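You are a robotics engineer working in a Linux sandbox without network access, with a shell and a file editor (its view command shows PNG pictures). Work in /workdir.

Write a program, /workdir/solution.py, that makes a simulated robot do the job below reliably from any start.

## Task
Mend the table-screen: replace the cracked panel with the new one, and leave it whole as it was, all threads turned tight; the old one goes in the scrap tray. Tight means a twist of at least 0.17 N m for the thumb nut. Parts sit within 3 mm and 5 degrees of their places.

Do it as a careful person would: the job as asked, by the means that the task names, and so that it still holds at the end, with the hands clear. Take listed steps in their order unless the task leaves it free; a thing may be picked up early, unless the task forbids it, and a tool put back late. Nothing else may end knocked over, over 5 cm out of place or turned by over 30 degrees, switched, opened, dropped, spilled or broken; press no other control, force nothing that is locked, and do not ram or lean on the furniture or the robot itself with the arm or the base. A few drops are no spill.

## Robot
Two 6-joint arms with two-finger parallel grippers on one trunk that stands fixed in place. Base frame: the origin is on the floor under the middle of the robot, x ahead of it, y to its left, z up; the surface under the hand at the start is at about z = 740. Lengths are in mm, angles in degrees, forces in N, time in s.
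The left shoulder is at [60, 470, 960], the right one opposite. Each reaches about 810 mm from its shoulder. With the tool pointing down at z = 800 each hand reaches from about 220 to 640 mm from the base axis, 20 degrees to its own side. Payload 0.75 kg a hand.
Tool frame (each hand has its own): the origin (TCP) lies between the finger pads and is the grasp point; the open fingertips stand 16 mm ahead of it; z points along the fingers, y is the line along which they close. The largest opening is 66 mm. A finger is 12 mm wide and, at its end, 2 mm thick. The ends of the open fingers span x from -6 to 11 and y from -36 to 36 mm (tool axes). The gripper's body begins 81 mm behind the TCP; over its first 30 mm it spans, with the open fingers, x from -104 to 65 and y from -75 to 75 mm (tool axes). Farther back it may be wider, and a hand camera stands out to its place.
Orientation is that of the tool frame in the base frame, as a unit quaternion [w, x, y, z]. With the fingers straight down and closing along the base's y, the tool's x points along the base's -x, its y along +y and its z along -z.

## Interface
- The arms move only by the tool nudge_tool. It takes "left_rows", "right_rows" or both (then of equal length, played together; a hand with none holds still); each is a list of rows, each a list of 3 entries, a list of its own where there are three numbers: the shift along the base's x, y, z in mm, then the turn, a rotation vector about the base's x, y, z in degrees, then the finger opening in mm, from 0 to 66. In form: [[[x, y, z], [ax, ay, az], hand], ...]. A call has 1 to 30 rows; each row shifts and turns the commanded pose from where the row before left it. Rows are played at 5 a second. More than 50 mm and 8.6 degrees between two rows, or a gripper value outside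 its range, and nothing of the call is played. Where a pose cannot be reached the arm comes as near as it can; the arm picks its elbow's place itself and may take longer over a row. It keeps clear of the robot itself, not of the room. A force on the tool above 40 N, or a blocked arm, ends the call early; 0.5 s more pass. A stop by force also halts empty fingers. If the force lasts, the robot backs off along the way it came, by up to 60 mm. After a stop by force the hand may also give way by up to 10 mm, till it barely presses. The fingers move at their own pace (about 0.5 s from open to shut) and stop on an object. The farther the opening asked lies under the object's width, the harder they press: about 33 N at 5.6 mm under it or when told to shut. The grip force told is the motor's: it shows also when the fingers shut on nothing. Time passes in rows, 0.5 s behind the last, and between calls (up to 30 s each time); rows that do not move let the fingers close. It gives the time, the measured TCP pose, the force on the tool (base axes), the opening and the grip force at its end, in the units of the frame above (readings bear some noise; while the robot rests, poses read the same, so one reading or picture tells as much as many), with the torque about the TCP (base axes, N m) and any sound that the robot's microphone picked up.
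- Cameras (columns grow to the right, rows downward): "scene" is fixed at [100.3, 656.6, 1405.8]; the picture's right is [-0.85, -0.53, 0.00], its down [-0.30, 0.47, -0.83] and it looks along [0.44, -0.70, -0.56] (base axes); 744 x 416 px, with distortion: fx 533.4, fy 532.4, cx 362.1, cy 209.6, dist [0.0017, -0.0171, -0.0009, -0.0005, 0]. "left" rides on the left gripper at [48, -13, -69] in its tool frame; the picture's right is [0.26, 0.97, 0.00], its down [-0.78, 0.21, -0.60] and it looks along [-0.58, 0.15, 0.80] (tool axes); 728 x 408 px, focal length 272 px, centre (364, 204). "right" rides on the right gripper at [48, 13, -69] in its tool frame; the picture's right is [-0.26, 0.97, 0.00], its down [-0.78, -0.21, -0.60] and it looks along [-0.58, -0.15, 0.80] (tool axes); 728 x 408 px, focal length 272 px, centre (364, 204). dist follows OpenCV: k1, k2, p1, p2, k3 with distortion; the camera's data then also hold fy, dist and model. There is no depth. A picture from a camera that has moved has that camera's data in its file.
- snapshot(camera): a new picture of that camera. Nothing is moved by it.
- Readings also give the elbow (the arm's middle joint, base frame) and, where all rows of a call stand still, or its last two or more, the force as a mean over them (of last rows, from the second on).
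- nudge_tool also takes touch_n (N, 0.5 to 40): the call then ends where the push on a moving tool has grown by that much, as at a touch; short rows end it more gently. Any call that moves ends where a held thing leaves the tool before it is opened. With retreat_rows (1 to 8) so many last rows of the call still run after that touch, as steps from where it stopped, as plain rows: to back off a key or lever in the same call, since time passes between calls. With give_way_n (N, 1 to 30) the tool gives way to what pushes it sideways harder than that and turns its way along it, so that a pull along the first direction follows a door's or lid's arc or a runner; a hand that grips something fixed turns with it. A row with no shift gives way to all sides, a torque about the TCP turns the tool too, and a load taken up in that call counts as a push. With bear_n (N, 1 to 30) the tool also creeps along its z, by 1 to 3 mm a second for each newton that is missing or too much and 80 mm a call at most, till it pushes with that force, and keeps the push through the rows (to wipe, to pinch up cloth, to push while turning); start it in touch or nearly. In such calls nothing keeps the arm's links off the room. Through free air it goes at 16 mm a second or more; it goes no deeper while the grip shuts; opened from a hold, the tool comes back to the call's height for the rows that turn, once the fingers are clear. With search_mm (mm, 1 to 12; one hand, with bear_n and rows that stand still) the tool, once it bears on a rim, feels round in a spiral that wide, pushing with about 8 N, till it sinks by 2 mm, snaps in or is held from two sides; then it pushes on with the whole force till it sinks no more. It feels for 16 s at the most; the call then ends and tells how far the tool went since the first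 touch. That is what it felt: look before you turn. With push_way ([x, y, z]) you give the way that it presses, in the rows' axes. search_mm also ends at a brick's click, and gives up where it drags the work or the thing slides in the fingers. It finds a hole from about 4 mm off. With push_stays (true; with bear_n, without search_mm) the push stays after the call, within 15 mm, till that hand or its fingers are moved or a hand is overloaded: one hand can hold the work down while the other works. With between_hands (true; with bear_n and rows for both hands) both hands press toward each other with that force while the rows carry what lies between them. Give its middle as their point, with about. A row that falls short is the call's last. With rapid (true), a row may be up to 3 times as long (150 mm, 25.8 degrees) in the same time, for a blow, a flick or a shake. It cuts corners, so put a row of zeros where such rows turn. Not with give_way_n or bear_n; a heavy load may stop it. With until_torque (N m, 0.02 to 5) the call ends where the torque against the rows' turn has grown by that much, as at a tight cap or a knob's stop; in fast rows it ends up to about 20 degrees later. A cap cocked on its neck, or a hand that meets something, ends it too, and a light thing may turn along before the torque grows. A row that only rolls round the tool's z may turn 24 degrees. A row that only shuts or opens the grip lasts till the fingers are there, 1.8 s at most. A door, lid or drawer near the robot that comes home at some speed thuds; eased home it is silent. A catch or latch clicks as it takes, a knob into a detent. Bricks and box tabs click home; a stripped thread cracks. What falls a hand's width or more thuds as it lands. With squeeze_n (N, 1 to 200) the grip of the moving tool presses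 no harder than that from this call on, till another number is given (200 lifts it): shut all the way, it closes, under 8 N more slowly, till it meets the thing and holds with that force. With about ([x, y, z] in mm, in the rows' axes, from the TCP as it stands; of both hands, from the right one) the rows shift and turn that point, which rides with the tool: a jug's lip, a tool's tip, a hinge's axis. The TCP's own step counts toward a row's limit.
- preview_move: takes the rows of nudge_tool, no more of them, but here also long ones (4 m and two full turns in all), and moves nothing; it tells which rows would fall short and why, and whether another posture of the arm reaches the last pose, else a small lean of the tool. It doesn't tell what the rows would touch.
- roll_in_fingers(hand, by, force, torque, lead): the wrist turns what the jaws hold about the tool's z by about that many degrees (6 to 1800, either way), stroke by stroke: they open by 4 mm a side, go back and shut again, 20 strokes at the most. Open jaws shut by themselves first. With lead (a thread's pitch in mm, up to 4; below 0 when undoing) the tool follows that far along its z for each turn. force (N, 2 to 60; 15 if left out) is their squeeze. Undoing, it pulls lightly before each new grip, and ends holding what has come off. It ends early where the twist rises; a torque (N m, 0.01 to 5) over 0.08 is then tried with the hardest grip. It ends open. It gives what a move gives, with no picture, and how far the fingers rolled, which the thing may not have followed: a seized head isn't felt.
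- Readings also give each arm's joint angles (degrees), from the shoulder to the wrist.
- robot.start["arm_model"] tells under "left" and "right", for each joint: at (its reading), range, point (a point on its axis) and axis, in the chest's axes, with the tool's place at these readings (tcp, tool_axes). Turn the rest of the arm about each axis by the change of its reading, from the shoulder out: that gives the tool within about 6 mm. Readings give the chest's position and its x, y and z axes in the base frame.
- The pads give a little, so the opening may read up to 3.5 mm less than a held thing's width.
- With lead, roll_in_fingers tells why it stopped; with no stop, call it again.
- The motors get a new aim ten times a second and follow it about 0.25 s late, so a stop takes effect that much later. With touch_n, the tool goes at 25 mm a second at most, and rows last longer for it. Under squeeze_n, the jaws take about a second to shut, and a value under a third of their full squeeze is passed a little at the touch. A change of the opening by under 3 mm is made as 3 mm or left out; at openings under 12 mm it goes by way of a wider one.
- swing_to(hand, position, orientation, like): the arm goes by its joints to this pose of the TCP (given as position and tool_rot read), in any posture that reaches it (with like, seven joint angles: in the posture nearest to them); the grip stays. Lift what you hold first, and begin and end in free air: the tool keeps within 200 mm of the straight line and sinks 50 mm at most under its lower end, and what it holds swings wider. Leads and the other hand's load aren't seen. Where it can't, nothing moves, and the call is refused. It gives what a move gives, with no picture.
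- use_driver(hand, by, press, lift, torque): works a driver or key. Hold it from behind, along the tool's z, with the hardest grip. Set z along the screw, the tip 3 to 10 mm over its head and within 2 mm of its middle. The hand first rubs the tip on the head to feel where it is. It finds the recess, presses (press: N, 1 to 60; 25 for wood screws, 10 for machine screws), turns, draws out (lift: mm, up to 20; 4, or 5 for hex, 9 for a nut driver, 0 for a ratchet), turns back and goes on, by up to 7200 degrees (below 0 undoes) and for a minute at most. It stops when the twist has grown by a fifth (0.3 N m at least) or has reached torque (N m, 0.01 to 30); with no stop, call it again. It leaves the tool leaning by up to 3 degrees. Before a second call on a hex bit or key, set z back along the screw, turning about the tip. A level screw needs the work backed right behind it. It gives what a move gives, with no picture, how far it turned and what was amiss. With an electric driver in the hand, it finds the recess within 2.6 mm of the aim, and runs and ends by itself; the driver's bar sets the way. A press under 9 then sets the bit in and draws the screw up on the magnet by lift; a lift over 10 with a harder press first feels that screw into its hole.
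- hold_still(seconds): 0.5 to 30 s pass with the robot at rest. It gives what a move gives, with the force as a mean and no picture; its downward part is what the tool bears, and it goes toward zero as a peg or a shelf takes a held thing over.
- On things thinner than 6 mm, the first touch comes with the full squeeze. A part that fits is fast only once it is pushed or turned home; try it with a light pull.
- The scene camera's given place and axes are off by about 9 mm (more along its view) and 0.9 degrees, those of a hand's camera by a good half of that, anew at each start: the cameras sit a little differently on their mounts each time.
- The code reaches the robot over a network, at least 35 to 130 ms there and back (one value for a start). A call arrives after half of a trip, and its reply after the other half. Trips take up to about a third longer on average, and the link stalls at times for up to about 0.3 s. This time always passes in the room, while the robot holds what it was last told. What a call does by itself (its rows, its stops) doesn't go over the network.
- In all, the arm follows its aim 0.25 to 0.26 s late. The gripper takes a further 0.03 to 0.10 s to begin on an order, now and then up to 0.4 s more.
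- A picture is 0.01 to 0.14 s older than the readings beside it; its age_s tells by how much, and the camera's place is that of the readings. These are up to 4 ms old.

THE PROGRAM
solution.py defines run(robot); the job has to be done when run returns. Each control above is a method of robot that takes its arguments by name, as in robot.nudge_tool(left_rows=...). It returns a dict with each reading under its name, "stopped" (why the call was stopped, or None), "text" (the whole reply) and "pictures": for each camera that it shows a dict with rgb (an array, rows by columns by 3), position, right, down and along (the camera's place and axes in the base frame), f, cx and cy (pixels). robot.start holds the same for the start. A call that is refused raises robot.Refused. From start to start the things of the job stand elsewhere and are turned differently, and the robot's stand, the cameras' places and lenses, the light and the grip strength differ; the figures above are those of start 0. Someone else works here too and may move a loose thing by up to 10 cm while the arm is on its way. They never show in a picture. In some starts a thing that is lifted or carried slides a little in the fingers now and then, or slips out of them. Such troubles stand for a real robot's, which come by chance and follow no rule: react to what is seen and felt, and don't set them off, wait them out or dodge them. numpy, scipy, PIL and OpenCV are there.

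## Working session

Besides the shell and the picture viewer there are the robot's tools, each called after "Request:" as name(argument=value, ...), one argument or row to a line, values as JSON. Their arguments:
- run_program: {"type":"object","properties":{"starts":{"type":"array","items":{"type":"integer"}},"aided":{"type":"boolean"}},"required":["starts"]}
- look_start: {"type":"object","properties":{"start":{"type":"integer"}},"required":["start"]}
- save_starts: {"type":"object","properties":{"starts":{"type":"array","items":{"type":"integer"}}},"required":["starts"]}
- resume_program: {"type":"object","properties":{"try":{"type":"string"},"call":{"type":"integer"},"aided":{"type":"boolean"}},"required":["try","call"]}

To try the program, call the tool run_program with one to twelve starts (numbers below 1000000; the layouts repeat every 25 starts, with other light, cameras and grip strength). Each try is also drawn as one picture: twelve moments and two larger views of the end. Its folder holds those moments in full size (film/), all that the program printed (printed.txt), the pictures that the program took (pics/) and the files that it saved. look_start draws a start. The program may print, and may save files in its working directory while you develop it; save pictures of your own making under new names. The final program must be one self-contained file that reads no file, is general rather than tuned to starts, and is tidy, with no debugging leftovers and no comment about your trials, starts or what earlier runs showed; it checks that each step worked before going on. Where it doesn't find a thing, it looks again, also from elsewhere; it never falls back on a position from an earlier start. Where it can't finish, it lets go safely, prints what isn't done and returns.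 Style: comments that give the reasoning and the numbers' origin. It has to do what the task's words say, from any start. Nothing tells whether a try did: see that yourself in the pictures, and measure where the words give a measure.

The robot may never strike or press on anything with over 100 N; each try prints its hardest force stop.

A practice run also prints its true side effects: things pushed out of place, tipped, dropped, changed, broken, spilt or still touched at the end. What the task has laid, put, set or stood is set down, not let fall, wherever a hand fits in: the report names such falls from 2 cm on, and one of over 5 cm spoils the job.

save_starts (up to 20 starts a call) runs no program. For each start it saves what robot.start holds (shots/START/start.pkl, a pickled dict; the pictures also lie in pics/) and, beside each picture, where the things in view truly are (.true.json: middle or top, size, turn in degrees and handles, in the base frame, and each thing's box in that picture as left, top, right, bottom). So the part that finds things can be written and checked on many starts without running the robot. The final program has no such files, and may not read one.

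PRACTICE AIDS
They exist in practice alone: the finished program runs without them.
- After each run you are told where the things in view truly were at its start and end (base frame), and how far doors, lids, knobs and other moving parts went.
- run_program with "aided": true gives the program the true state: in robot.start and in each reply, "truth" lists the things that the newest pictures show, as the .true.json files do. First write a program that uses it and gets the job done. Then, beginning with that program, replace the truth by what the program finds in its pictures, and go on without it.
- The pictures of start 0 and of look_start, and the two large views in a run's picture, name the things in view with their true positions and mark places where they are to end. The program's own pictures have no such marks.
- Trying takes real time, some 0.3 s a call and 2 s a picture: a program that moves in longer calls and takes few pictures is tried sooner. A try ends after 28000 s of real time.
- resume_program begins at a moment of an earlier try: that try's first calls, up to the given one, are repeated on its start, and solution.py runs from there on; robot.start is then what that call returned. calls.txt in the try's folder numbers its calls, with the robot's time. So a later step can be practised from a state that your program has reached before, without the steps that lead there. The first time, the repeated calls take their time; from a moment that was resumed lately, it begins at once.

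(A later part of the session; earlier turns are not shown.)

```bash
cd /workdir; cat src/e_scene.py
```

```text
# ---------------------------------------------------------------------------------------------
# What is where: one Kalman filter over both arms' errors and the poses of all things
# ---------------------------------------------------------------------------------------------
# How far the joints' readings are off (the wrist's most), and what a constant offset leaves
# unexplained at the tool from one posture to the next. Both were measured with the cameras.
OFFSET_DOUBT = [1.5, 1.2, 1.5, 3.5, 3.0, 3.5]
SLACK_DOUBT = [0.3, 0.3, 0.25, 0.9, 0.9, 0.9]
SURE = 0.6  # things that are in place show 0.7 to 1.0 of their outline, misplaced ones under 0.5


def on_table(shift, yaw):
    """Doubt about a thing that stands upright on the table."""
    return [0.1, 0.1, yaw, shift, shift, 0.3]


class Thing:
    """A rigid thing. Its pose is kept in the frame of what bears it: table, hand or stand."""

    def __init__(self, name, shape, rest=None, yaws=range(0, 180, 9)):
        self.name, self.shape = name, shape
        self.rest = np.eye(4) if rest is None else rest  # its pose on the table, but for place and turn
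        self.yaws = yaws                                 # the turns that look different
        corners = np.concatenate([prism.corners for prism in shape])
        self.middle = (corners.min(0) + corners.max(0)) / 2
        self.parent, self.pose = None, None

    def world(self):
        return self.pose if self.parent is None else self.parent.world() @ self.pose

    def placed(self):
        return self.pose is not None and (not isinstance(self.parent, Thing) or self.parent.placed())

    def root(self):
        """The thing that rests on the table or in a hand and bears this one, or this one itself."""
        return self.parent.root() if isinstance(self.parent, Thing) else self

    def rides_on(self, other):
        return other in (self, self.parent) or (isinstance(self.parent, Thing) and self.parent.rides_on(other))


class Scene:
    def __init__(self, robot, arms, things):
        self.robot, self.arms, self.things = robot, arms, things
        self.slot = {arm: 12 * k for k, arm in enumerate(arms)}
        self.slot.update({thing: 12 * len(arms) + 6 * k for k, thing in enumerate(things)})
        self.cov = np.diag(np.square((OFFSET_DOUBT + SLACK_DOUBT) * len(arms) + [1.0] * 6 * len(things)))
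        self.random = np.random.default_rng(0)
        self.cells = np.stack(np.meshgrid(np.arange(150, 700, 10.0), np.arange(-700, 800, 10.0), TABLE,
                                          indexing="ij"), -1)[:, :, 0]
        self.bare = np.zeros(self.cells.shape[:2], np.float32)  # where bare table has been seen

    def group(self, thing):
        """The thing, and all that rides on it."""
        return [thing] + [other for other in self.things if other is not thing and other.rides_on(thing)]

    def put(self, thing, parent, where, doubt):
        """Start a thing's pose anew, in its parent's frame."""
        block = slice(self.slot[thing], self.slot[thing] + 6)
        self.cov[block], self.cov[:, block] = 0, 0
        thing.parent, thing.pose = parent, where
        self.loosen(thing, doubt)

    def hand_over(self, thing, parent, doubt):
        where = thing.world()
        self.put(thing, parent, where if parent is None else inv(parent.world()) @ where, doubt)

    def loosen(self, thing, doubt):
        """A thing may have moved by about so much, in its own axes."""
        block = slice(self.slot[thing], self.slot[thing] + 6)
        self.cov[block, block] += np.diag(np.square(doubt))

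    def age(self):
        """The farther an arm has moved, the less its last picture says about its slack."""
        for arm in self.arms:
            kept = np.exp(-arm.travel / 40)
            block = slice(self.slot[arm] + 6, self.slot[arm] + 12)
            self.cov[block] *= kept
            self.cov[:, block] *= kept
            self.cov[block, block] += (1 - kept ** 2) * np.diag(np.square(SLACK_DOUBT))
            arm.slack = twisted(np.eye(4), kept * between(np.eye(4), arm.slack))
            arm.travel = 0.0

    def sway(self, frame):
        """The twist (base frame) of an arm's tool or a thing for each entry of the state."""
        if frame is None:
            return np.zeros((6, len(self.cov)))
        at, where = self.slot[frame], frame.world()
        if isinstance(frame, Thing):
            out = self.sway(frame.parent)
            out[:, at:at + 6] = carry(where)
        else:
            out = self.sway(None)
            tool, slopes = frame.forward(frame.q + frame.offsets)
            out[:, at:at + 6] = carry(pose(tool[:3, 3])) @ slopes
            out[:, at + 6:at + 12] = carry(where)
        return out

    def state(self):
        return ([(arm.offsets, arm.slack) for arm in self.arms], [thing.pose for thing in self.things])

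    def set_state(self, state, change):
        for arm, (offsets, slack) in zip(self.arms, state[0]):
            at = self.slot[arm]
            arm.offsets, arm.slack = offsets + change[at:at + 6], twisted(slack, change[at + 6:at + 12])
        for thing, where in zip(self.things, state[1]):
            at = self.slot[thing]
            thing.pose = None if where is None else twisted(where, change[at:at + 6])

    def shoot(self, arm):
        picture = self.robot.snapshot(camera=arm.name)["pictures"][arm.name]
        return Shot(arm.camera, picture["rgb"], arm.width)

    def outline(self, arm, shot, things):
        """The outline of these things in the picture, and for each of its points the thing."""
        eye = inv(arm.world() @ arm.camera.mount)
        owners, solids = [], []
        for thing in self.things:
            if thing.placed() and thing.shape[0].paint != NOTHING:
                frame = eye @ thing.world()
                owners += [thing] * len(thing.shape)
                solids += [(prism, frame) for prism in thing.shape]
        wanted = [k for k, thing in enumerate(owners) if thing in things and solids[k][0].trust]
        for other in self.arms:
            if other is not arm:
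                solids += [(prism, eye @ other.world()) for prism in gripper_shape(round(other.width))]
        outline = Outline(shot, solids, wanted)
        return outline, np.array([things.index(owners[k]) for k in outline.solid], int)

    def relative(self, arm, thing):
        """The thing's twist as the arm's camera sees it, for each entry of the state."""
        return carry(inv(arm.world() @ arm.camera.mount)) @ (self.sway(thing) - self.sway(arm))

    def seek(self, arm, shot, thing, things, near):
        """The change of state that lays a thing's outline best on its paint, within the doubt."""
        outline, _ = self.outline(arm, shot, [other for other in things if other.rides_on(thing)])
        if len(outline.points) < 5:
            return np.zeros(len(self.cov))
        pick = np.linspace(0, len(outline.points) - 1, min(120, len(outline.points))).astype(int)
        points, normals, paints = outline.points[pick], outline.normals[pick], outline.paint[pick]
        weight = (outline.sign * outline.weight)[pick] / outline.weight[pick].sum()
        middle = pose(points.mean(0))
        view = carry(inv(middle)) @ self.relative(arm, thing)
        doubt = view @ self.cov @ view.T + 1e-6 * np.eye(6)
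        slope = arm.camera.slope(points, normals) @ carry(middle)
        best, spread = np.zeros(6), 1.5 * doubt
        if near:
            # The thing lies on its paint already; just its depth and its turn are still open.
            spread = inv(inv(spread) + np.diag(1 / np.array([8, 8, 8, 12, 12, 30.0]) ** 2))
        for _ in range(6):
            # Candidates are drawn closer and closer round the best, on less and less blur.
            blur = np.sqrt(np.mean(((slope @ spread) * slope).sum(1)))
            if blur < 1.2:
                break
            twists = self.random.multivariate_normal(best, spread, 2500)
            moved = np.einsum("kij,nj->kni", turn(twists[:, :3]), points - middle[:3, 3])
            pixels = arm.camera.pixel(moved + middle[:3, 3] + twists[:, None, 3:])
            score = -0.004 * ((twists @ inv(doubt)) * twists).sum(1)
            width = np.clip(blur / 6, 1.0, 4.0)
            for paint in np.unique(paints):
                soft, these = cv2.GaussianBlur(shot.paint[paint], (0, 0), width), paints == paint
                at, way = pixels[:, these], (1.5 + width) * normals[these]
                score += (sample(soft, at - way) - sample(soft, at + way)) * shot.free(at, 0) @ weight[these]
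            top = twists[np.argsort(-score)[:25]]
            best, spread = top[:3].mean(0), 0.7 * np.cov(top.T) + 0.05 * spread
        return self.cov @ view.T @ np.linalg.solve(doubt, best)

    def fit(self, arm, shot, things, near=False):
        """Fit the things' outlines to a picture. Returns the share of them that it bears out.

        Under SURE, nothing is changed.
        """
        self.age()
        start, change = self.state(), np.zeros(len(self.cov))
        for thing in things:
            if not any(thing is not other and thing.rides_on(other) for other in things):
                change += self.seek(arm, shot, thing, things, near)
                self.set_state(start, change)
        known = inv(self.cov)
        for reach in (6, 4, 2.5, 2, 2):
            outline, owner = self.outline(arm, shot, things)
            if not len(owner):
                break
            way, found = shot.find_edges(outline, reach)
            slope = arm.camera.slope(outline.points, outline.normals)
            rows = np.zeros((len(way), len(change)))
            for k, thing in enumerate(things):
                rows[owner == k] = slope[owner == k] @ self.relative(arm, thing)
            step = np.zeros(len(change))
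            for _ in range(3):
                # Edges are found to 0.2 px, but errors of the shapes are common to many points,
                # so each counts as 0.7 px; and points far off the fit count less and less.
                miss = way - rows @ step
                trust = found * outline.weight / 0.7 ** 2 / (1 + (3 * miss / reach) ** 2)
                gained = rows.T @ (rows * trust[:, None])
                step = np.linalg.solve(known + gained, rows.T @ (trust * way) - known @ change)
            change += step
            self.set_state(start, change)
        self.shares = {thing: 0.0 for thing in things}
        self.seen = {thing: 0.0 for thing in things}
        share = 0.0
        if len(owner):
            borne = outline.weight * found * (np.abs(way - rows @ step) < 1.2)
            # Less than about 25 px of outline says too little to call a thing found.
            for k, thing in enumerate(things):
                self.seen[thing] = outline.weight[owner == k].sum()
                self.shares[thing] = borne[owner == k].sum() / max(self.seen[thing], 5)
            share = borne.sum() / max(outline.weight.sum(), 5)
        self.surprise = np.sqrt(change @ known @ change)
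        if share > SURE:
            self.cov = inv(known + gained)
            self.cov = (self.cov + self.cov.T) / 2
        else:
            self.set_state(start, 0 * change)
        return share

    def look(self, arm, *things):
        """Take a picture and fit these things, with all that rides on them. True if they fit."""
        self.shot = self.shoot(arm)
        return self.fit(arm, self.shot, [other for thing in things for other in self.group(thing)]) > SURE

    def covered(self, arm, shot, things):
        """The pixels behind the hand's own fingers, the other gripper or one of these things."""
        eye, mask = inv(arm.world() @ arm.camera.mount), shot.mask.copy()
        for prism, frame in self.solids(things, [other for other in self.arms if other is not arm]):
            points = apply(eye @ frame, np.r_[prism.corners, prism.points])
            points = points[points[:, 2] > 15]
            if len(points) > 2:
                cv2.fillConvexPoly(mask, cv2.convexHull(np.int32(arm.camera.pixel(points))), 1)
        return cv2.dilate(mask, np.ones((5, 5), np.uint8))

    def note_table(self, arm, shot):
        """Enter into the map where the picture shows bare table, and where something else."""
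        points = apply(inv(arm.world() @ arm.camera.mount), self.cells)
        pixels = arm.camera.pixel(points)
        seen = shot.free(pixels) & (points[..., 2] > 20) & (norm(points, axis=2) < 650)
        seen &= sample(self.covered(arm, shot, self.things), pixels) == 0
        # The median wipes out specks of paint, which are up to 8 mm wide.
        wood = cv2.medianBlur(np.uint8(255 * shot.paint[WOOD]), 13) / 255
        self.bare[seen] = sample(wood, pixels)[seen]

    def guess(self, arm, shot, thing, places):
        """Try a thing at all these places on the table: where do its paints agree best?

        Gives the pose, the area that agrees (pixels) and the share of it that is in view there.
        """
        eye = inv(arm.world() @ arm.camera.mount)
        places = places[np.abs(arm.camera.pixel(apply(eye, places)) / arm.camera.size - 0.5).max(1) < 0.6]
        if not len(places):
            return None, 0.0, 0.0
        before = thing.parent, thing.pose
        thing.parent, thing.pose = None, thing.rest
        group = self.group(thing)
        patches = [(prism.paint, *prism.patches(self.random), frame)
                   for prism, frame in self.solids(group) if prism.trust]
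        thing.parent, thing.pose = before
        points = np.concatenate([apply(frame, at) for _, at, _, frame in patches])
        areas = np.concatenate([area @ frame[:3, :3].T for _, _, area, frame in patches])
        paints = np.concatenate([[paint] * len(at) for paint, at, _, _ in patches])
        # A pixel counts for its own paint, and against where it has none of the group's paints.
        alien = 1 - np.max([shot.paint[paint] for paint in set(paints)], 0)
        free = 1 - self.covered(arm, shot, [])
        free[[0, -1]], free[:, [0, -1]] = 0, 0
        open_to_it = free * (1 - self.covered(arm, shot, [other for other in self.things if other not in group]))
        maps = np.zeros((OTHER,) + free.shape, np.float32)
        for paint in set(paints):
            maps[paint] = cv2.GaussianBlur(shot.paint[paint] - alien, (0, 0), 2) * open_to_it
        if points[:, 2].max() < 35:
            # Round a low thing its paint has to end, or else any wide dark patch would do as the tray.
            angles = np.arange(40) * 9 * RAD
            ring = np.c_[np.cos(angles), np.sin(angles), 0 * angles]
            ring *= (np.abs(points).max(0) * 1.2 + 8) / np.abs(ring).max(1, keepdims=True)
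            points, paints = np.r_[points, ring], np.r_[paints, [NOTHING] * len(ring)]
            areas = np.r_[areas, np.tile(UP * np.maximum(areas[:, 2], 0).sum() / len(ring), (len(ring), 1))]
            maps[NOTHING] = cv2.GaussianBlur(alien - 1, (0, 0), 2) * free
        origins, best = apply(eye, places), (None, 0.0, 0.0)
        for yaw in thing.yaws:
            axes = eye[:3, :3] @ turn(UP * yaw)
            at = np.float32(origins[:, None] + points @ axes.T)
            size = np.maximum(-(at * (areas @ axes.T)).sum(2), 0) / np.maximum(at[..., 2], 50) ** 3
            column, row = np.int32(np.clip(arm.camera.pixel(at) + 0.5, 0, arm.camera.size - 1)).T
            scores = (maps[paints[:, None], row, column] * size.T).sum(0) * arm.camera.f ** 2
            k = scores.argmax()
            if scores[k] > best[1]:
                best = (upright(*places[k], yaw) @ thing.rest, scores[k],
                        np.average(free[row[:, k], column[:, k]], weights=size[k] * (paints != NOTHING)))
        return best

    def confirm(self, arm, shot, thing, where):
        """Fit a thing that was guessed to rest there on the table. True if it does."""
        before = thing.parent, thing.pose, self.cov.copy()
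        self.put(thing, None, where, [0.01] * 6)
        block = slice(self.slot[thing], self.slot[thing] + 6)
        axes = carry(pose(axes=where[:3, :3].T))
        self.cov[block, block] += axes @ np.diag(np.square(on_table(30, 10))) @ axes.T
        if self.fit(arm, shot, self.group(thing), near=True) > SURE:
            return True
        thing.parent, thing.pose, self.cov = before
        return False

    def solids(self, things, arms=()):
        """All prisms of these things and grippers, each with its pose."""
        out = [(prism, thing.world()) for thing in things if thing.placed() for prism in thing.shape]
        return out + [(prism, arm.world()) for arm in arms for prism in gripper_shape(round(arm.width))]


def clearance(moving, fixed, enough=40.0):
    """About the least gap between two sets of solids; below 0 where they meet."""
    least = enough
    if not fixed:
        return least
    middles = np.array([apply(frame, prism.middle) for prism, frame in fixed])
    radii = np.array([prism.radius for prism, _ in fixed])
    for prism, frame in moving:
        apart = norm(middles - apply(frame, prism.middle), axis=1) - radii - prism.radius
        for k in np.flatnonzero(apart < least):
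            other, other_frame = fixed[k]
            relative = inv(other_frame) @ frame
            # One face of the other prism with all corners well beyond it settles the matter.
            if (apply(relative, prism.corners) @ other.normals.T - other.levels).min(0).max() < least:
                least = min(least, other.gap(apply(relative, prism.points)).min(),
                            prism.gap(apply(inv(relative), other.points)).min())
    return least
```

```bash
cd /workdir; cat src/f_work.py
```

```text
# ---------------------------------------------------------------------------------------------
# Looking, travelling, picking and placing
# ---------------------------------------------------------------------------------------------
def eye_pose(camera, target, heading, pitch, distance):
    """The tool's pose that has the target 20 degrees over the picture's middle, clear of the fingers."""
    sight = turn(UP * heading) @ turn([0, pitch, 0])
    axes = sight @ turn([0, -20, 0]) @ np.array([[0, 0, 1], [1, 0, 0], [0, 1, 0]])
    return pose(target - distance * sight[:, 0], axes) @ inv(camera.mount)


def room(tool, load, obstacles):
    """The least gap round a hand's solids (tool frame) at this pose, the table included."""
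    moving = [(prism, tool @ frame) for prism, frame in load]
    lowest = min(apply(frame, prism.corners)[:, 2].min() for prism, frame in moving)
    return min(clearance(moving, obstacles), lowest - TABLE)


def hand(opening):
    return [(prism, np.eye(4)) for prism in gripper_shape(round(opening))]


def table_grid(middle, half, step=10.0):
    """Places on the table round a point, as far as the arms can reach."""
    x, y = np.meshgrid(*(np.arange(m - h, m + h + 1, step) for m, h in zip(middle, half)))
    places = np.c_[x.ravel(), y.ravel(), np.full(x.size, TABLE)]
    return places[(places[:, 0] > 200) & (places[:, 0] < 650)]


class Worker:
    """The two arms among the things."""

    def __init__(self, robot, things):
        self.arms = [Arm(robot, "left"), Arm(robot, "right")]
        self.scene = Scene(robot, self.arms, things)

    def other(self, arm):
        return self.arms[arm is self.arms[0]]

    def held(self, arm):
        return next((thing for thing in self.scene.things if thing.parent is arm), None)

    def by_nearness(self, point):
        return sorted(self.arms, key=lambda arm: norm(arm.shoulder - point))

    # -- travelling --

    def load(self, arm):
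        things = [thing for thing in self.scene.things if thing.rides_on(arm)]
        to_tool = inv(arm.world())
        return hand(arm.width) + [(prism, to_tool @ frame) for prism, frame in self.scene.solids(things)]

    def obstacles(self, arm, *but):
        things = [thing for thing in self.scene.things if not any(map(thing.rides_on, (arm, *but)))]
        return self.scene.solids(things, [self.other(arm)]) + [(PLATFORM, np.eye(4))]

    @staticmethod
    def home(arm):
        """High up on the arm's own side, out of the other arm's way."""
        return pose((240, 330 * arm.side, 1080), DOWN)

    @staticmethod
    def raised(arm, tool, by):
        """The pose so much higher, drawn toward the shoulder as far as the reach demands."""
        tool = shifted(tool, UP * by)
        for _ in range(20):
            if arm.stretch(tool) > REACH:
                inward = (arm.shoulder - tool[:3, 3]) * [1, 1, 0]
                tool = shifted(tool, 10 * inward / norm(inward))
        return tool

    def route(self, arm, goal):
        """A path to the goal that keeps 25 mm from everything (less only near its ends), or None."""
        here, load, obstacles = arm.world(), self.load(arm), self.obstacles(arm)
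        ends = [(tool[:3, 3], room(tool, load, obstacles) - 3) for tool in (here, goal)]

        def clear(q):
            tool = arm.tool_at(q)
            need = min(25, *(gap + 0.15 * norm(tool[:3, 3] - place) for place, gap in ends))
            return room(tool, load, obstacles) >= need

        ways = [[]]
        for by in (50, 110, 190):
            out, over = self.raised(arm, here, by), self.raised(arm, goal, by)
            ways += [[out], [over], [out, over]]
        ways += [[out, self.home(arm), over]]
        for way in ways:
            stops = [arm.posture(tool) for tool in way + [goal]]
            if all(q is not None for q in stops):
                path = arm.joint_path(stops)
                if all(clear(q) and clear((q + last) / 2) for q, last in zip(path, [arm.q] + path)):
                    return path
        return None

    def travel(self, arm, goal):
        path = self.route(arm, goal)
        if path is None:
            raise Trouble(f"the {arm.name} arm has no free way to {np.round(goal[:3, 3])}")
        arm.follow(path)

    def retire(self, arm):
        if norm(between(arm.world(), self.home(arm))) > 30:
            self.travel(arm, self.home(arm))

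    # -- looking --

    def face(self, arm, target, heading=0.0, pitch=52.0, distance=340.0, keep_out=()):
        """Take the hand to where it sees the target as nearly like this as it can. False if nowhere."""
        load, obstacles = self.load(arm), self.obstacles(arm) + list(keep_out)
        changes = product((0, 15, -15, 30, -30, 50, -50, 75, -75), (0, 10, -10, 22), (0, 50, -50, 110))
        for change in sorted(changes, key=lambda c: norm(np.divide(c, (25, 12, 60)))):
            tool = eye_pose(arm.camera, target, *np.add((heading, pitch, distance), change))
            if (arm.stretch(tool) < REACH and room(tool, load, obstacles) > 35
                    and arm.posture(tool) is not None):
                path = self.route(arm, tool)
                if path is not None:
                    arm.follow(path)
                    return True
        return False

    def spot(self, arm, thing, near=None):
        """Seek a thing on the table from where the hand is. Gives its likely place and if it is sure."""
        shot = self.scene.shoot(arm)
        places = table_grid((420, 0), (220, 650), 14) if near is None else table_grid(near[:2], (140, 140))
        where, area, shown = self.scene.guess(arm, shot, thing, places)
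        if area < 60:
            return None, False
        found = shown > 0.85 and self.scene.confirm(arm, shot, thing, where)
        if found:
            self.scene.note_table(arm, shot)
        return apply(thing.world() if found else where, thing.middle), found

    def search(self, thing, hint=None):
        """Find a thing on the table: where it is thought to be, and else along the whole table."""
        if thing.placed():
            hint = apply(thing.world(), thing.middle)
        thing.parent = thing.pose = None
        aims = [] if hint is None else [(hint, 0), (hint, 45), (hint, -45)]
        aims += [(np.array([400, y, TABLE + 50]), 0) for y in (0, 250, -250, 450, -450)]
        for count, (target, heading) in enumerate(aims):
            arms = sorted(self.by_nearness(target), key=lambda arm: self.held(arm) is not None)
            near = hint if count == 0 else None
            # What is glimpsed at a picture's edge is then looked at squarely.
            for _ in range(2):
                arm = next((arm for arm in arms if self.make_way(arm) and self.face(arm, target, heading)), None)
                if arm is None:
                    break
                near, found = self.spot(arm, thing, near)
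                if found and norm(near - target) < 90:
                    return arm
                thing.pose = None
                if near is None:
                    break
                target = near
        raise Trouble(f"the {thing.name} is nowhere to be seen")

    def make_way(self, arm):
        """Send the other arm home, if it is free to go."""
        if self.held(self.other(arm)) is None:
            self.retire(self.other(arm))
        return True

    def see(self, arm, *things):
        """Look at these things and at all that they stand on. Raises Trouble if they aren't there."""
        roots = list(dict.fromkeys(thing.root() for thing in things))
        if not self.scene.look(arm, *roots):
            raise Trouble(f"the {' or the '.join(root.name for root in roots)} isn't seen where it should be")

    def locate(self, arm, thing, heading=0.0, distance=300.0):
        """Make sure of where a thing is, with this arm if it can, as someone may have moved it."""
        root = thing.root()
        self.make_way(arm)
        if root.placed():
            self.scene.loosen(root, on_table(3, 2))
            if (self.face(arm, apply(root.world(), root.middle), heading, distance=distance)
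                    and self.scene.look(arm, root)):
                self.scene.note_table(arm, self.scene.shot)
                return
        self.search(root)
        self.make_way(arm)

    # -- picking and placing --

    def reach_round(self, arm, thing, grip, opening, heights):
        """Bring the open fingers down round a thing, looking at it from each of these heights."""
        self.make_way(arm)
        arm.grip(opening)
        for count, height in enumerate(heights):
            goal = shifted(thing.world() @ grip, UP * height)
            if count == 0:
                self.travel(arm, goal)
            else:
                arm.line(goal, 60)
            self.scene.loosen(thing.root(), on_table(2, 1))
            self.see(arm, thing)
        arm.line(thing.world() @ grip, 40)
        arm.settle(thing.world() @ grip, 1.0)

    def clasp(self, arm, thing, width, force=200):
        """Shut the fingers on a thing, which reads up to 3.5 mm thinner than it is."""
        arm.grip(0, force)
        if not width - 4.5 < arm.width < width + 2:
            raise Trouble(f"the fingers shut to {arm.width} mm on the {thing.name}")

    def take(self, arm, thing, grip, width):
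        """Shut the fingers, and from now on reckon the thing's pose from the hand's."""
        self.clasp(arm, thing, width)
        self.scene.hand_over(thing, arm, [1, 1, 1, 1, 1, 1])
        # The pads centre the thing between them and turn it square to themselves.
        twist = turn_of(thing.pose[:3, :3] @ grip[:3, :3]) * [0, 1, 0]
        thing.pose = pose(apply(thing.pose, grip[:3, 3]) * [1, 0, 1], turn(twist)) @ inv(grip)

    def bring(self, arm, where):
        """The tool's pose that has the held thing there."""
        return where @ inv(self.held(arm).pose)

    def let_go(self, arm, parent, opening, doubt):
        thing = self.held(arm)
        self.scene.hand_over(thing, parent, doubt)
        arm.grip(opening)

    def rise(self, arm, by, speed=80.0):
        arm.line(shifted(arm.world(), UP * by), speed, learn=self.held(arm) is None)

    def bare_gap(self):
        """For each cell of the table's map, the way to the nearest one that isn't known to be bare."""
        return 10 * cv2.distanceTransform(np.uint8(self.scene.bare > 0.5), cv2.DIST_L2, 5) - 5

    def on_bare(self, gaps, points):
        cell = (points[..., :2] - self.scene.cells[0, 0, :2]) / 10
        return map_coordinates(gaps, np.moveaxis(cell, -1, 0), order=1)
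```

```bash
cd /workdir; cat src/g_job.py; cat dev/harness.py dev/e6.py dev/build.sh dev/lib.py
```

```text
# ---------------------------------------------------------------------------------------------
# The job
# ---------------------------------------------------------------------------------------------
NUT_GRIP = pose((0, 0, TIP + 3.5), DOWN)  # fingertips just under the nut's twelve-sided head
NUT_WIDE, RAIL_WIDE, PANEL_WIDE = 25.0, 24.0, 6.0
NUT_OPEN, RAIL_OPEN, PANEL_OPEN = 36, 44, 30
NUT_FREE = 158.0  # six turns of 1 mm over the rail the nut leaves the thread
STROKE = 168.0    # the last joint turns this far either way


def edge_grips(height, offsets, leans):
    """Grips across an upright plate with the fingertips at this height, the most upright first.

    The hand leans within the plate's plane, which gives it up to 100 mm more reach. Its camera
    is kept on the upper side.
    """
    choices = sorted(product(offsets, leans, (1, -1)), key=lambda c: 1.5 * c[0] + c[1])
    return [pose((0, side * offset, height), turn([-side * lean, 0, 0]) @ turn(UP * 90 * side) @ DOWN)
            @ pose((-3.5, 0, -TIP)) for offset, lean, side in choices]


RAIL_GRIPS = edge_grips(3.5, (0,), (0, 10, 20, 30))
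SCREEN_GRIPS = edge_grips(POST_TOP - 1, (0,), (0, 10, 20, 30))
PANEL_GRIPS = edge_grips(PANEL_HIGH - 25, (0, 15, 30), (0, 10, 20, 30))
PANEL_OUT = POST_TOP - BASE_TOP  # the panel is out of its grooves when it has risen so far
HALF_TURN = upright(0, 0, 0, 180)


class Job(Worker):
    def __init__(self, robot):
        self.stand = Thing("screen", stand_shape(), yaws=range(-81, 90, 9))
        self.rail = Thing("rail", rail_shape())
        self.nuts = [Thing(f"{side} thumb nut", nut_shape(), yaws=[0]) for side in ("left", "right")]
        self.old = Thing("cracked panel", panel_shape())
        self.new = Thing("new panel", panel_shape(), pose(UP * HOLDER_FLOOR), range(0, 180, 6))
        self.holder = Thing("holder", holder_shape())
        self.tray = Thing("scrap tray", tray_shape())
        self.leaflet = Thing("leaflet", leaflet_shape())
        super().__init__(robot, [self.stand, self.rail, *self.nuts, self.old, self.new,
                                 self.holder, self.tray, self.leaflet])
        self.seats = {self.rail: pose(UP * POST_TOP), self.old: pose(UP * BASE_TOP), self.new: pose(UP * BASE_TOP),
                      self.nuts[0]: pose((0, STUD_Y, RAIL_TOP)), self.nuts[1]: pose((0, -STUD_Y, RAIL_TOP))}
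        for thing in (self.rail, self.old, *self.nuts):
            self.scene.put(thing, self.stand, self.seats[thing], [0.1, 0.1, 0.1, 0.3, 0.3, 0.15])
        self.scene.put(self.holder, self.new, np.eye(4), [0.01] * 6)
        self.screen_home = None

    # -- survey --

    def calibrate(self):
        """Find each camera's true mount from its own fingers, seen wide and half open."""
        start = self.scene.robot.start
        for arm in self.arms:
            shots = [(start["pictures"][arm.name]["rgb"], arm.width)]
            arm.swing(arm.posture(self.home(arm)))
            for opening in (24, 50):
                arm.grip(opening)
                shots.append((self.scene.robot.snapshot(camera=arm.name)["pictures"][arm.name]["rgb"], arm.width))
            arm.grip(66)
            arm.camera.calibrate(shots)

    def survey(self):
        scene, stand = self.scene, self.stand
        first = self.search(stand)
        scene.put(self.leaflet, None, stand.world(), [0.01] * 6)
        # Each arm sees the screen from two sides, which tells how far its joints' readings are off.
        hints = {}
        for arm in (first, self.other(first)):
            for heading, pitch, distance in ((-55 * arm.side, 45, 300), (0, 70, 350)):
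                self.make_way(arm)
                if self.face(arm, apply(stand.world(), stand.middle), heading, pitch, distance) and scene.look(arm, stand):
                    for thing in (self.new, self.tray):
                        where, area, shown = scene.guess(arm, scene.shot, thing, table_grid((420, 0), (220, 650), 16))
                        if where is not None:
                            hints.setdefault(thing, []).append((area * shown, apply(where, thing.middle)))
        self.screen_home = stand.world()
        scene.put(self.leaflet, None, self.screen_home, [0.01] * 6)
        for thing in (self.tray, self.new):
            self.search(thing, max(hints.get(thing, [(0, None)]), key=lambda hint: hint[0])[1])

    # -- reach --

    def workable(self, where):
        """Whether the arms reach both nuts, and the panels' ways out and in, with the screen there."""
        lifts = [where @ shifted(self.seats[nut], UP * 32) @ NUT_GRIP for nut in self.nuts]
        top = where @ pose(UP * (POST_TOP + 14))
        arms = [self.by_nearness(thing.world()[:3, 3])[0] for thing in (self.tray, self.new)]
        return (all(min(arm.stretch(tool) for arm in self.arms) < REACH - 3 for tool in lifts)
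                and all(min(arm.stretch(top @ grip) for grip in PANEL_GRIPS) < REACH - 3 for arm in arms))

    def choose(self, thing, grips, places, opening, arms=None, but=()):
        """The first arm and grip that can have a thing at all these poses, with room for the hand."""
        for arm in arms or self.by_nearness(places[0][:3, 3]):
            obstacles = self.scene.solids([other for other in self.scene.things
                                           if not any(map(other.rides_on, (thing, *but, *self.arms)))])
            for spare, grip in product((25, 0), grips):
                tools = [place @ grip for place in places]
                if (all(arm.stretch(tool) < REACH - spare for tool in tools)
                        and all(arm.posture(tool) is not None for tool in tools)
                        and all(room(tool, hand(opening), obstacles) > 2 for tool in tools)):
                    return arm, grip
        raise Trouble(f"no grip on the {thing.name} is within reach")

    def working_place(self):
        """The nearest place to the screen's present one at which it can be worked on."""
        here, gaps = self.stand.world(), self.bare_gap()
        group = self.scene.group(self.stand)
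        solids = [(prism, inv(here) @ frame) for prism, frame in self.scene.solids([self.stand])]
        others = self.scene.solids([thing for thing in (self.tray, self.new, self.holder) if thing not in group])
        shifts = sorted(product(range(-130, 1, 5), range(-60, 61, 5), [0]), key=norm)
        for shift in shifts:
            where = shifted(here, shift)
            if self.workable(where) and (not any(shift) or all(
                    clearance([(prism, shifted(here, np.multiply(shift, part)) @ frame) for prism, frame in solids],
                              others) > 7 for part in (0.5, 1))):
                return where
        raise Trouble("there is no place where the arms reach all of the screen")

    def move_screen(self, where):
        """Carry the whole screen by its rail, just clear of the table."""
        stand = self.stand
        arm, grip = self.choose(stand, SCREEN_GRIPS, [shifted(stand.world(), UP * 50), shifted(where, UP * 50)], RAIL_OPEN)
        self.reach_round(arm, stand, grip, RAIL_OPEN, (50,))
        self.take(arm, stand, grip, RAIL_WIDE)
        arm.line(shifted(arm.world(), UP * 14), 30, learn=False)
        arm.line(shifted(self.bring(arm, where), UP * 12), 50)
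        arm.line(shifted(self.bring(arm, where), -UP * 1.5), 20, learn=False)
        self.set_down(arm, RAIL_OPEN, 45)

    def set_down(self, arm, opening, rise):
        """Let go of a thing that stands on the table, back off and see that it stands there."""
        thing = self.held(arm)
        where = thing.world()
        arm.grip(opening)
        self.scene.put(thing, None, upright(*where[:2, 3], TABLE, yaw_of(where)), on_table(3, 2))
        self.rise(arm, rise)
        self.see(arm, thing)

    # -- nuts --

    def nut_pose(self, arm, nut):
        """The grip on a nut with the hand turned as it is."""
        return upright(*nut.world()[:3, 3], yaw_of(arm.world() @ pose(axes=DOWN))) @ NUT_GRIP

    def nut_height(self, nut):
        return (inv(self.stand.world()) @ nut.world())[2, 3]

    def nut_arm(self, nut):
        above = self.stand.world() @ shifted(self.seats[nut], UP * 32) @ NUT_GRIP
        return min(self.arms, key=lambda arm: arm.stretch(above))

    def wind_back(self, arm, nut, way):
        """Open, turn the hand back for a stroke this way round, and centre it on the nut anew."""
        arm.grip(NUT_OPEN)
        arm.roll(-way * STROKE)
        # Each stroke drags the light screen along by about 1 mm and half a degree.
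        self.scene.loosen(self.stand, on_table(2, 2))
        self.scene.loosen(nut, [0, 0, 0, 0.1, 0.1, 1])
        self.see(arm, nut)
        arm.settle(self.nut_pose(arm, nut), 0.9)

    def unscrew(self, nut):
        arm = self.nut_arm(nut)
        way = -arm.spin
        self.locate(arm, nut)
        self.reach_round(arm, nut, NUT_GRIP, NUT_OPEN, (30,))
        for count in range(14):
            self.wind_back(arm, nut, way)
            free = self.nut_height(nut) > NUT_FREE - 1 and count >= 6
            log('stroke', count, '%.2f' % self.nut_height(nut), short(self.stand.pose))
            self.clasp(arm, nut, NUT_WIDE, 200 if self.nut_height(nut) < RAIL_TOP + 0.5 else 12)
            arm.roll(way * STROKE)
            if free:
                break
        else:
            raise Trouble(f"the {nut.name} doesn't come off")
        self.clasp(arm, nut, NUT_WIDE)
        self.scene.put(nut, arm, inv(NUT_GRIP), [1.5, 1.5, 0.01, 1, 1, 1.5])
        self.rise(arm, 22, 30)
        self.see(arm, nut, self.stand)
        return arm

    def parking(self, arm, thing):
        """Poses on bare table, the nearest first, at which the hand can set a thing down."""
        gaps, scene = self.bare_gap(), self.scene
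        places = scene.cells[(gaps > 25) & (scene.cells[..., 0] < self.screen_home[0, 3] + 20)]
        load, obstacles = hand(RAIL_OPEN) + self.load(arm)[len(hand(0)):], self.obstacles(arm)
        corners = np.concatenate([prism.points[::6] for prism in thing.shape])
        here = thing.world()
        for place in places[np.argsort(norm(places - here[:3, 3], axis=1))]:
            for yaw in (0, 90, -90) if thing is self.rail else (0, 90, -90, 180):
                where = upright(*place, yaw + (yaw_of(here) if thing is self.rail else 0))
                tool = self.bring(arm, where)
                if (arm.stretch(shifted(tool, UP * 60)) < REACH - 10
                        and self.on_bare(gaps, apply(where, corners)).min() > 15
                        and clearance([(prism, tool @ frame) for prism, frame in load], obstacles) > 20
                        and arm.posture(tool) is not None):
                    return where
        raise Trouble(f"there is no bare place for the {thing.name}")

    def park(self, arm):
        thing = self.held(arm)
        where = self.parking(arm, thing)
        self.travel(arm, shifted(self.bring(arm, where), UP * 45))
        arm.line(shifted(self.bring(arm, where), UP * 8), 60)
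        arm.line(shifted(self.bring(arm, where), -UP * 2), 20, learn=False)
        self.set_down(arm, RAIL_OPEN, 50)

    # -- rail and panels --

    def lift_rail(self):
        rail = self.rail
        where = rail.world()
        arm, grip = self.choose(rail, RAIL_GRIPS, [where, shifted(where, UP * 55)], RAIL_OPEN)
        self.locate(arm, rail)
        self.reach_round(arm, rail, grip, RAIL_OPEN, (50,))
        self.take(arm, rail, grip, RAIL_WIDE)
        self.rise(arm, 45, 30)
        self.see(arm, rail, self.stand)
        return arm

    def pull_old(self):
        old = self.old
        where = old.world()
        arms = self.by_nearness(self.tray.world()[:3, 3])[:1]
        arm, grip = self.choose(old, PANEL_GRIPS, [where, shifted(where, UP * (PANEL_OUT + 12))], PANEL_OPEN, arms)
        self.locate(arm, self.tray)
        self.locate(arm, old)
        self.reach_round(arm, old, grip, PANEL_OPEN, (50,))
        self.take(arm, old, grip, PANEL_WIDE)
        self.rise(arm, PANEL_OUT + 12, 40)
        return arm

    def laying(self, arm, slope):
        """The tool's poses for laying the held panel in the tray with the fingers at this slope.

        The panel's far edge is set on the tray's floor. Then the fingers open, its near edge
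        lies on the lower one, and that takes it down on an arc and slips out 10 mm over the floor.
        """
        tray, held = self.tray.world(), self.held(arm).pose
        near = upright(0, 0, 0, 90 * np.sign(tray[:3, 1] @ (arm.shoulder - tray[:3, 3])))
        foot = tray @ near @ pose((-71, 0, TRAY_FLOOR + 3), turn([0, 90 - slope, 0]))
        outward = (tray @ near)[:3, 0]
        # Of the panel's two faces, either may come to lie on top.
        ways = []
        for flip in (np.eye(4), HALF_TURN):
            tool = foot @ flip @ inv(held)
            depth = PANEL_HIGH - apply(inv(held), (3.5, 0, TIP))[2]
            last = np.degrees(np.arcsin((depth * np.sin(slope * RAD) + 9) / PANEL_HIGH))
            angles = np.linspace(slope, last, 9) * RAD
            edge = PANEL_HIGH * (np.outer(np.cos(angles), outward) + np.outer(np.sin(angles), UP))
            arc = edge[2:] - edge[0] - foot[:3, 0] * (PANEL_OPEN + 4 - PANEL_WIDE) / 2
            out = PANEL_HIGH * (1 - np.cos(last * RAD)) + depth * np.cos(slope * RAD) + 3
            shifts = [*arc, *(arc[-1] + outward * out * part for part in (0.25, 0.5, 0.75, 1))]
            shifts += [shifts[-1] + (UP + 0.3 * outward) * way for way in (8, 25, 50)]
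            ways.append([tool] + [shifted(tool, shift) for shift in shifts])
        return ways

    def scrap_old(self, arm):
        tray, old = self.tray, self.old
        walls = [(prism, tray.world()) for prism in tray.shape[1:]]
        body = [solid for solid in hand(PANEL_OPEN + 4) if solid[0].middle[2] < -30]
        obstacles = self.obstacles(arm, tray) + walls
        plans = [(slope, k, way) for slope in range(35, 71, 5) for k, way in enumerate(self.laying(arm, slope))]
        for slope, k, way in plans:
            if (all(room(tool, body, obstacles) > 8 for tool in way)
                    and all(arm.posture(tool) is not None for tool in way + [shifted(way[0], UP * 50)])):
                break
        else:
            raise Trouble("the hand has no room over the scrap tray")
        log('laying', slope, k, [round(room(tool, hand(34), obstacles)) for tool in way])
        self.travel(arm, shifted(way[0], UP * 50))
        self.scene.loosen(tray, on_table(2, 1))
        log('tray seen', self.scene.look(arm, tray))
        way = self.laying(arm, slope)[k]
        arm.line(way[0], 40, learn=False)
        arm.grip(PANEL_OPEN + 4)
        self.scene.put(old, tray, inv(tray.world()) @ self.lying(way[0] @ old.pose), [0.3, 8, 8, 8, 0.5, 0.5][::1])
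        arm.trace(way[1:], learn=False)

    @staticmethod
    def lying(leaning):
        """The pose of a leaning panel when it has sunk flat about its lower edge."""
        flat = leaning[:3, 2] * [1, 1, 0]
        flat /= norm(flat)
        face = UP * np.sign(leaning[2, 0])
        return pose((*leaning[:2, 3], TABLE + TRAY_FLOOR + 3), np.c_[face, np.cross(flat, face), flat])

    def fetch_new(self):
        new = self.new
        arm = self.by_nearness(new.world()[:3, 3])[0]
        self.locate(arm, new, wrap(yaw_of(new.world()) + 90 + 35 * arm.side, 180))
        seat = self.stand.world() @ self.seats[new]
        for flip in (np.eye(4), HALF_TURN):
            pass
        where = new.world()
        options = []
        for flip in (np.eye(4), HALF_TURN):
            try:
                arm, grip = self.choose(new, PANEL_GRIPS, [where, shifted(where, UP * 60), seat @ flip,
                                                           shifted(seat, UP * (PANEL_OUT + 14)) @ flip], PANEL_OPEN, [arm])
            except Trouble:
                continue
            options.append((abs(arm.posture(where @ grip)[5] - arm.posture(seat @ flip @ grip)[5]), grip))
        grip = min(options, key=lambda option: option[0])[1]
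        self.reach_round(arm, new, grip, PANEL_OPEN, (60,))
        self.scene.hand_over(self.holder, None, on_table(3, 2))
        self.take(arm, new, grip, PANEL_WIDE)
        self.rise(arm, 50, 30)
        return arm

    def seat_for(self, arm, thing):
        """The thing's seat, turned whichever way round the hand reaches better."""
        seats = [self.seats[thing] @ flip for flip in (np.eye(4), HALF_TURN)]
        return min(seats, key=lambda seat: arm.stretch(self.bring(arm, self.stand.world() @ seat)))

    def watch(self, arm, thing, seat, heading):
        """Have the other hand's camera look on while this one sets a thing in."""
        helper = self.other(arm)
        down = self.bring(arm, self.stand.world() @ seat)
        keep_out = [(prism, down) for prism in gripper_shape(RAIL_OPEN)]
        target = apply(self.stand.world(), (0, 0, POST_TOP + 10))
        if not self.face(helper, target, yaw_of(self.stand.world()) + heading * arm.side, 30, 250, keep_out):
            raise Trouble(f"the {helper.name} arm finds no place to look from")
        self.see(helper, thing, self.stand)

    def miss(self, thing, seat):
        """How far a held thing is from its seat, in the screen's axes."""
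        return between(seat, inv(self.stand.world()) @ thing.world())

    def set_in(self, arm, entry):
        """Lower the held rail or panel into its seat, which it first meets at this height over it."""
        thing, stand, helper = self.held(arm), self.stand, self.other(arm)
        seat = self.seat_for(arm, thing)

        def over(height):
            return self.bring(arm, stand.world() @ shifted(seat, UP * height))

        self.make_way(arm)
        self.travel(arm, over(entry + 14))
        self.scene.loosen(thing, [2, 2, 1, 1, 1, 1])
        self.scene.loosen(stand, on_table(2, 1))
        for heading in (15, 65):
            self.watch(arm, thing, seat, heading)
            log('miss', self.miss(thing, seat))
        for attempt in range(6):
            arm.settle(over(entry + 4), 0.6, 4)
            self.see(helper, thing, stand)
            log('hover', self.miss(thing, seat))
            arm.settle(over(entry + 4), 0.6, 4)
            log('settled', self.miss(thing, seat))
            arm.line(over(entry - 6), 12, learn=False)
            log('lowered', self.miss(thing, seat))
            self.scene.loosen(thing, [1, 1, 0.5, 0.3, 0.5, 0.5])
            self.scene.loosen(stand, on_table(0.7, 0.5))
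            self.see(helper, thing, stand)
            log('seen', self.miss(thing, seat))
            if self.miss(thing, seat)[5] < entry - 3:
                break
        else:
            raise Trouble(f"the {thing.name} doesn't go in")
        arm.line(over(-2), 30, learn=False)
        self.scene.loosen(thing, [1, 1, 0.5, 0.3, 0.5, 0.5])
        self.scene.loosen(stand, on_table(2, 1))
        self.see(helper, thing, stand)
        log('down', self.miss(thing, seat))
        arm.grip(RAIL_OPEN)
        self.scene.put(thing, stand, seat, [0.3, 0.3, 0.3, 0.4, 0.6, 1])
        self.rise(arm, 50)
        self.see(helper, stand)
        log('free', self.miss(thing, seat))

    def fetch_rail(self):
        rail = self.rail
        arm = self.by_nearness(rail.world()[:3, 3])[0]
        self.locate(arm, rail, distance=250)
        where, seat = rail.world(), self.stand.world() @ self.seats[rail]
        options = []
        for flip in (np.eye(4), HALF_TURN):
            try:
                arm, grip = self.choose(rail, RAIL_GRIPS, [where, shifted(where, UP * 60), seat @ flip,
                                                           shifted(seat, UP * 45) @ flip], RAIL_OPEN, [arm])
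            except Trouble:
                continue
            options.append((abs(arm.posture(where @ grip)[5] - arm.posture(seat @ flip @ grip)[5]), grip))
        grip = min(options, key=lambda option: option[0])[1]
        self.reach_round(arm, rail, grip, RAIL_OPEN, (60,))
        self.take(arm, rail, grip, RAIL_WIDE)
        self.rise(arm, 40)
        return arm


# ---- development harness ----
import pickle, time, os, sys
np.set_printoptions(precision=2,suppress=True,linewidth=220)
class Rec:
    def __init__(s,robot,n=0): s.r=robot; s.start=robot.start; s.Refused=robot.Refused; s.n=n; s.time=robot.start.get('time',0); s.truth=robot.start.get('truth')
    def __getattr__(s,name):
        if name.startswith('_') or name=='r': raise AttributeError(name)
        def call(**k):
            s.n+=1; r=getattr(s.r,name)(**k); s.time=r.get('time',s.time); s.last=r
            if r.get('truth'): s.truth=r['truth']
            CALLS.append((s.n,name,{a:b for a,b in k.items()},{a:b for a,b in r.items() if a not in('pictures','text','truth')},[l for l in r['text'].split('\n') if not l.startswith(('left','right','time:','chest'))]))
            return r
        return call
    def __getstate__(s): return dict(n=s.n,time=s.time)
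    def __setstate__(s,d): s.__dict__.update(d)
AB={'left thumb nut':'nutL','right thumb nut':'nutR','cracked panel':'old','new panel':'new','scrap tray':'tray'}
CALLS=[]; LAGS=[]; DEV={}
def log(*a):
    with open('log.txt','a') as f: print(f"[{DEV['rec'].n} {DEV['rec'].time:.0f}s]",*a,file=f)
def short(M): return f"({M[0,3]:.1f},{M[1,3]:.1f},{M[2,3]:.1f}|{' '.join('%.1f'%v for v in turn_of(M[:3,:3]))})"
def truth(name):
    t=DEV['rec'].truth or []; t=t if isinstance(t,list) else t['things']
    return [(x['centre'],x.get('yaw'),x.get('tilt')) for x in t if x['name']==name and 'centre' in x]
def overlay(scene,arm,shot,things,text=''):
    im=np.uint8(shot.rgb).copy(); o,own=scene.outline(arm,shot,things)
    if len(own):
        way,found=shot.find_edges(o,2)
        for p,w,f in zip(o.pixels,way,found): cv2.circle(im,tuple(np.int32(p*16)),14,(0,0,255) if f and abs(w)<1.2 else (255,0,0),-1,cv2.LINE_AA,4)
    cv2.putText(im,text,(4,400),0,.42,(255,255,0),1,cv2.LINE_AA); return im
_fit=Scene.fit
def fit_logged(self,arm,shot,things,*a,**k):
    n=DEV['rec'].n; DEV['k']=DEV.get('k',0)+1; tag=f"{n:04d}_{DEV['k']%100:02d}{arm.name[0]}"
    if DEV.get('dump',True):
        keep=self.__dict__.pop('shot',None)
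        pickle.dump((self,self.arms.index(arm),[self.things.index(t) for t in things],cv2.imencode('.png',np.uint8(shot.rgb))[1]),open(f'L{tag}.pkl','wb'))
        self.shot=keep
    t=time.process_time(); sh=_fit(self,arm,shot,things,*a,**k)
    txt='%.2f '%sh+' '.join(f"{AB.get(t.name,t.name)}:{v:.2f}/{self.seen[t]:.0f}" for t,v in self.shares.items() if self.seen[t]>0)
    if DEV.get('verbose',True): log('  fit',arm.name[0],txt,f's{self.surprise:.1f}',*[f'{AB.get(t.name,t.name)}{short(t.pose)}' for t in things if not isinstance(t.parent,Thing)])
    cv2.imwrite(f'L{tag}.jpg',overlay(self,arm,shot,things,tag+' '+txt)[...,::-1],[1,88]); return sh
Scene.fit=fit_logged
_follow=Arm.follow
def follow_logged(self,path,*a,**k):
    _follow(self,path,*a,**k)
    if DEV.get('moves'): log('  move',self.name[0],len(path),'miss',between(self.tool_at(path[-1]),self.world()))
Arm.follow=follow_logged
def finish(): pickle.dump((CALLS,LAGS),open('calls.pkl','wb'))
def checkpoint(obj,name):
    sc=getattr(obj,'scene',obj); keep=sc.__dict__.pop('shot',None)
    pickle.dump(obj,open(f'ck_{name}.pkl','wb')); sc.shot=keep; log('CHECKPOINT',name)
def restore(robot,path):
    class U(pickle.Unpickler):
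        def find_class(s,m,n): return globals()[n] if n in globals() and not m.startswith(('numpy','scipy','builtins')) else super().find_class(m,n)
    obj=U(open(path,'rb')).load(); rec=getattr(obj,'scene',obj).robot
    if robot is not None: rec.r=robot; rec.start=robot.start; rec.Refused=robot.Refused; rec.truth=robot.start.get('truth')
    DEV['rec']=rec; return obj
def register():
    import types
    m=sys.modules['solmod']=types.ModuleType('solmod')
    for n,c in list(globals().items()):
        if isinstance(c,type) and c.__module__==__name__: c.__module__='solmod'; setattr(m,n,c)
def run(robot):
    register()
    try: exp(robot)
    except Exception as e:
        import traceback; log(traceback.format_exc()); print('CRASH',repr(e)[:150])
    finally: finish()

def report(job,*names):
    log('EST',*[f"{t.name}{short(t.world())}" for t in job.scene.things if t.placed() and t.name in names])
def exp(robot):
    robot=DEV['rec']=Rec(robot); job=Job(robot)
    job.calibrate(); job.survey(); report(job,'screen','new panel','scrap tray'); log(job.arms[0].offsets,job.arms[1].offsets)
    cv2.imwrite('bare.png',cv2.resize(np.uint8(255*job.scene.bare),None,fx=4,fy=4,interpolation=0))
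    checkpoint(job,'survey')
    where=job.working_place(); log('work at',short(where))
    if norm(between(where,job.stand.world()))>3: job.move_screen(where)
    checkpoint(job,'moved')
    for nut in job.nuts:
        arm=job.unscrew(nut); checkpoint(job,'off'+nut.name[0]); job.park(arm); report(job,nut.name); checkpoint(job,'parked'+nut.name[0])
    job.park(job.lift_rail()); checkpoint(job,'railoff')
    arm=job.pull_old(); checkpoint(job,'pulled'); job.scrap_old(arm); checkpoint(job,'scrapped')
    arm=job.fetch_new(); checkpoint(job,'fetched'); job.set_in(arm,PANEL_OUT); checkpoint(job,'newin')
    arm=job.fetch_rail(); checkpoint(job,'railup'); job.set_in(arm,STUD_TOP-POST_TOP); checkpoint(job,'railon')
#!/bin/bash
# dev build: library + harness + experiment
cd /workdir; cat src/*.py dev/harness.py $1 > solution.py; python3 -m py_compile solution.py
import sys,glob,pickle,types
exec(''.join(open(f).read() for f in sorted(glob.glob('/workdir/src/*.py')))+open('/workdir/dev/harness.py').read(),globals())
class Fake:
    def __init__(s,n): s.start=pickle.load(open(f'/workdir/shots/{n}/start.pkl','rb')); s.Refused=Exception
def loadfit(path):
    class U(pickle.Unpickler):
        def find_class(s,m,n): return globals()[n] if n in globals() and not m.startswith(('numpy','scipy','builtins')) else super().find_class(m,n)
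    sc,ai,ti,png=U(open(path,'rb')).load(); arm=sc.arms[ai]; DEV['rec']=sc.robot
    return sc,arm,Shot(arm.camera,cv2.imdecode(png,1),arm.width),[sc.things[k] for k in ti]
```

```bash
cd /workdir; ls runs/ | tail -12; ls runs/019_start10 | head -80; tail -25 runs/019_start10/log.txt; ls runs/019_start10/film; cat dev/grid.py
```

```text
017_start3
017_start4
017_start6
017_start7
017_start8
018_start0
018_start1
018_start10
019_start0
019_start1
019_start10
019_start3
L0014_01l.jpg
L0014_01l.pkl
L0016_02l.jpg
L0016_02l.pkl
L0018_03l.jpg
L0018_03l.pkl
L0021_04r.jpg
L0021_04r.pkl
L0023_05r.jpg
L0023_05r.pkl
L0026_06l.jpg
L0026_06l.pkl
L0028_07l.jpg
L0028_07l.pkl
L0032_08l.jpg
L0032_08l.pkl
L0034_09l.jpg
L0034_09l.pkl
L0036_10l.jpg
L0036_10l.pkl
L0040_11l.jpg
L0040_11l.pkl
L0044_12l.jpg
L0044_12l.pkl
L0046_13l.jpg
L0046_13l.pkl
L0049_14l.jpg
L0049_14l.pkl
L0053_15l.jpg
L0053_15l.pkl
L0059_16l.jpg
L0059_16l.pkl
L0067_17l.jpg
L0067_17l.pkl
L0075_18l.jpg
L0075_18l.pkl
L0081_19l.jpg
L0081_19l.pkl
L0086_20l.jpg
L0086_20l.pkl
L0091_21l.jpg
L0091_21l.pkl
L0096_22l.jpg
L0096_22l.pkl
L0102_23l.jpg
L0102_23l.pkl
L0105_24r.jpg
L0105_24r.pkl
L0108_25r.jpg
L0108_25r.pkl
L0115_26r.jpg
L0115_26r.pkl
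L0123_27r.jpg
L0123_27r.pkl
L0128_28r.jpg
L0128_28r.pkl
L0133_29r.jpg
L0133_29r.pkl
L0138_30r.jpg
L0138_30r.pkl
L0146_31r.jpg
L0146_31r.pkl
L0153_32r.jpg
L0153_32r.pkl
L0159_33r.jpg
L0159_33r.pkl
bare.png
calls.pkl
calls.txt
ck_moved.pkl
ck_offl.pkl
ck_offr.pkl
ck_parkedl.pkl
ck_survey.pkl
film
film.png
log.txt
pics
printed.txt
solution.py
[148 314s] stroke 5 157.60 (442.8,-5.1,740.4|-0.1 -0.0 0.4)
[153 324s]   fit r 0.95 screen:0.92/18 rail:0.86/27 nutR:1.00/38 old:1.00/12 s1.0 screen(443.4,-4.6,740.4|-0.1 -0.0 0.5)
[154 326s] stroke 6 158.44 (443.4,-4.6,740.4|-0.1 -0.0 0.5)
[159 335s]   fit r 0.88 nutR:0.70/20 screen:0.75/16 rail:0.91/51 old:1.00/31 s1.0 nutR(0.0,-0.0,18.6|0.0 179.8 -0.3) screen(443.5,-4.7,740.2|-0.0 -0.1 0.4)
[159 335s] CHECKPOINT offr
[160 340s] Traceback (most recent call last):
  File "solution.py", line 1736, in run
    try: exp(robot)
         ~~~^^^^^^^
  File "solution.py", line 1752, in exp
    arm=job.unscrew(nut); checkpoint(job,'off'+nut.name[0]); job.park(arm); report(job,nut.name); checkpoint(job,'parked'+nut.name[0])
                                                             ~~~~~~~~^^^^^
  File "solution.py", line 1484, in park
    self.travel(arm, shifted(self.bring(arm, where), UP * 45))
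    ~~~~~~~~~~~^^^^^^^^^^^^^^^^^^^^^^^^^^^^^^^^^^^^^^^^^^^^^^^
  File "solution.py", line 1146, in travel
    arm.follow(path)
    ~~~~~~~~~~^^^^^^
  File "solution.py", line 1716, in follow_logged
    _follow(self,path,*a,**k)
    ~~~~~~~^^^^^^^^^^^^^^^^^^
  File "solution.py", line 658, in follow
    raise Trouble(f"the {self.name} arm was stopped: {stopped or 'it fell short'}")
solmod.Trouble: the right arm was stopped: stopped in row 6 (right hand): the held thing left the tool; the commanded pose is now the measured one

00_0s.png
01_27s.png
02_53s.png
03_73s.png
04_95s.png
05_114s.png
06_138s.png
07_166s.png
08_200s.png
09_245s.png
10_292s.png
11_340s.png
import sys,numpy as np
from PIL import Image,ImageDraw
out=sys.argv[1]; nc=int(sys.argv[2]); fs=sys.argv[3:]
ims=[Image.open(f).convert('RGB') for f in fs]
w,h=max(i.width for i in ims),max(i.height for i in ims)
G=Image.new('RGB',(w*nc,h*((len(ims)+nc-1)//nc)))
for k,i in enumerate(ims):
    ImageDraw.Draw(i).text((4,4),fs[k].split('/')[-1],fill=(255,255,0))
    G.paste(i,((k%nc)*w,(k//nc)*h))
G.save(out)
```

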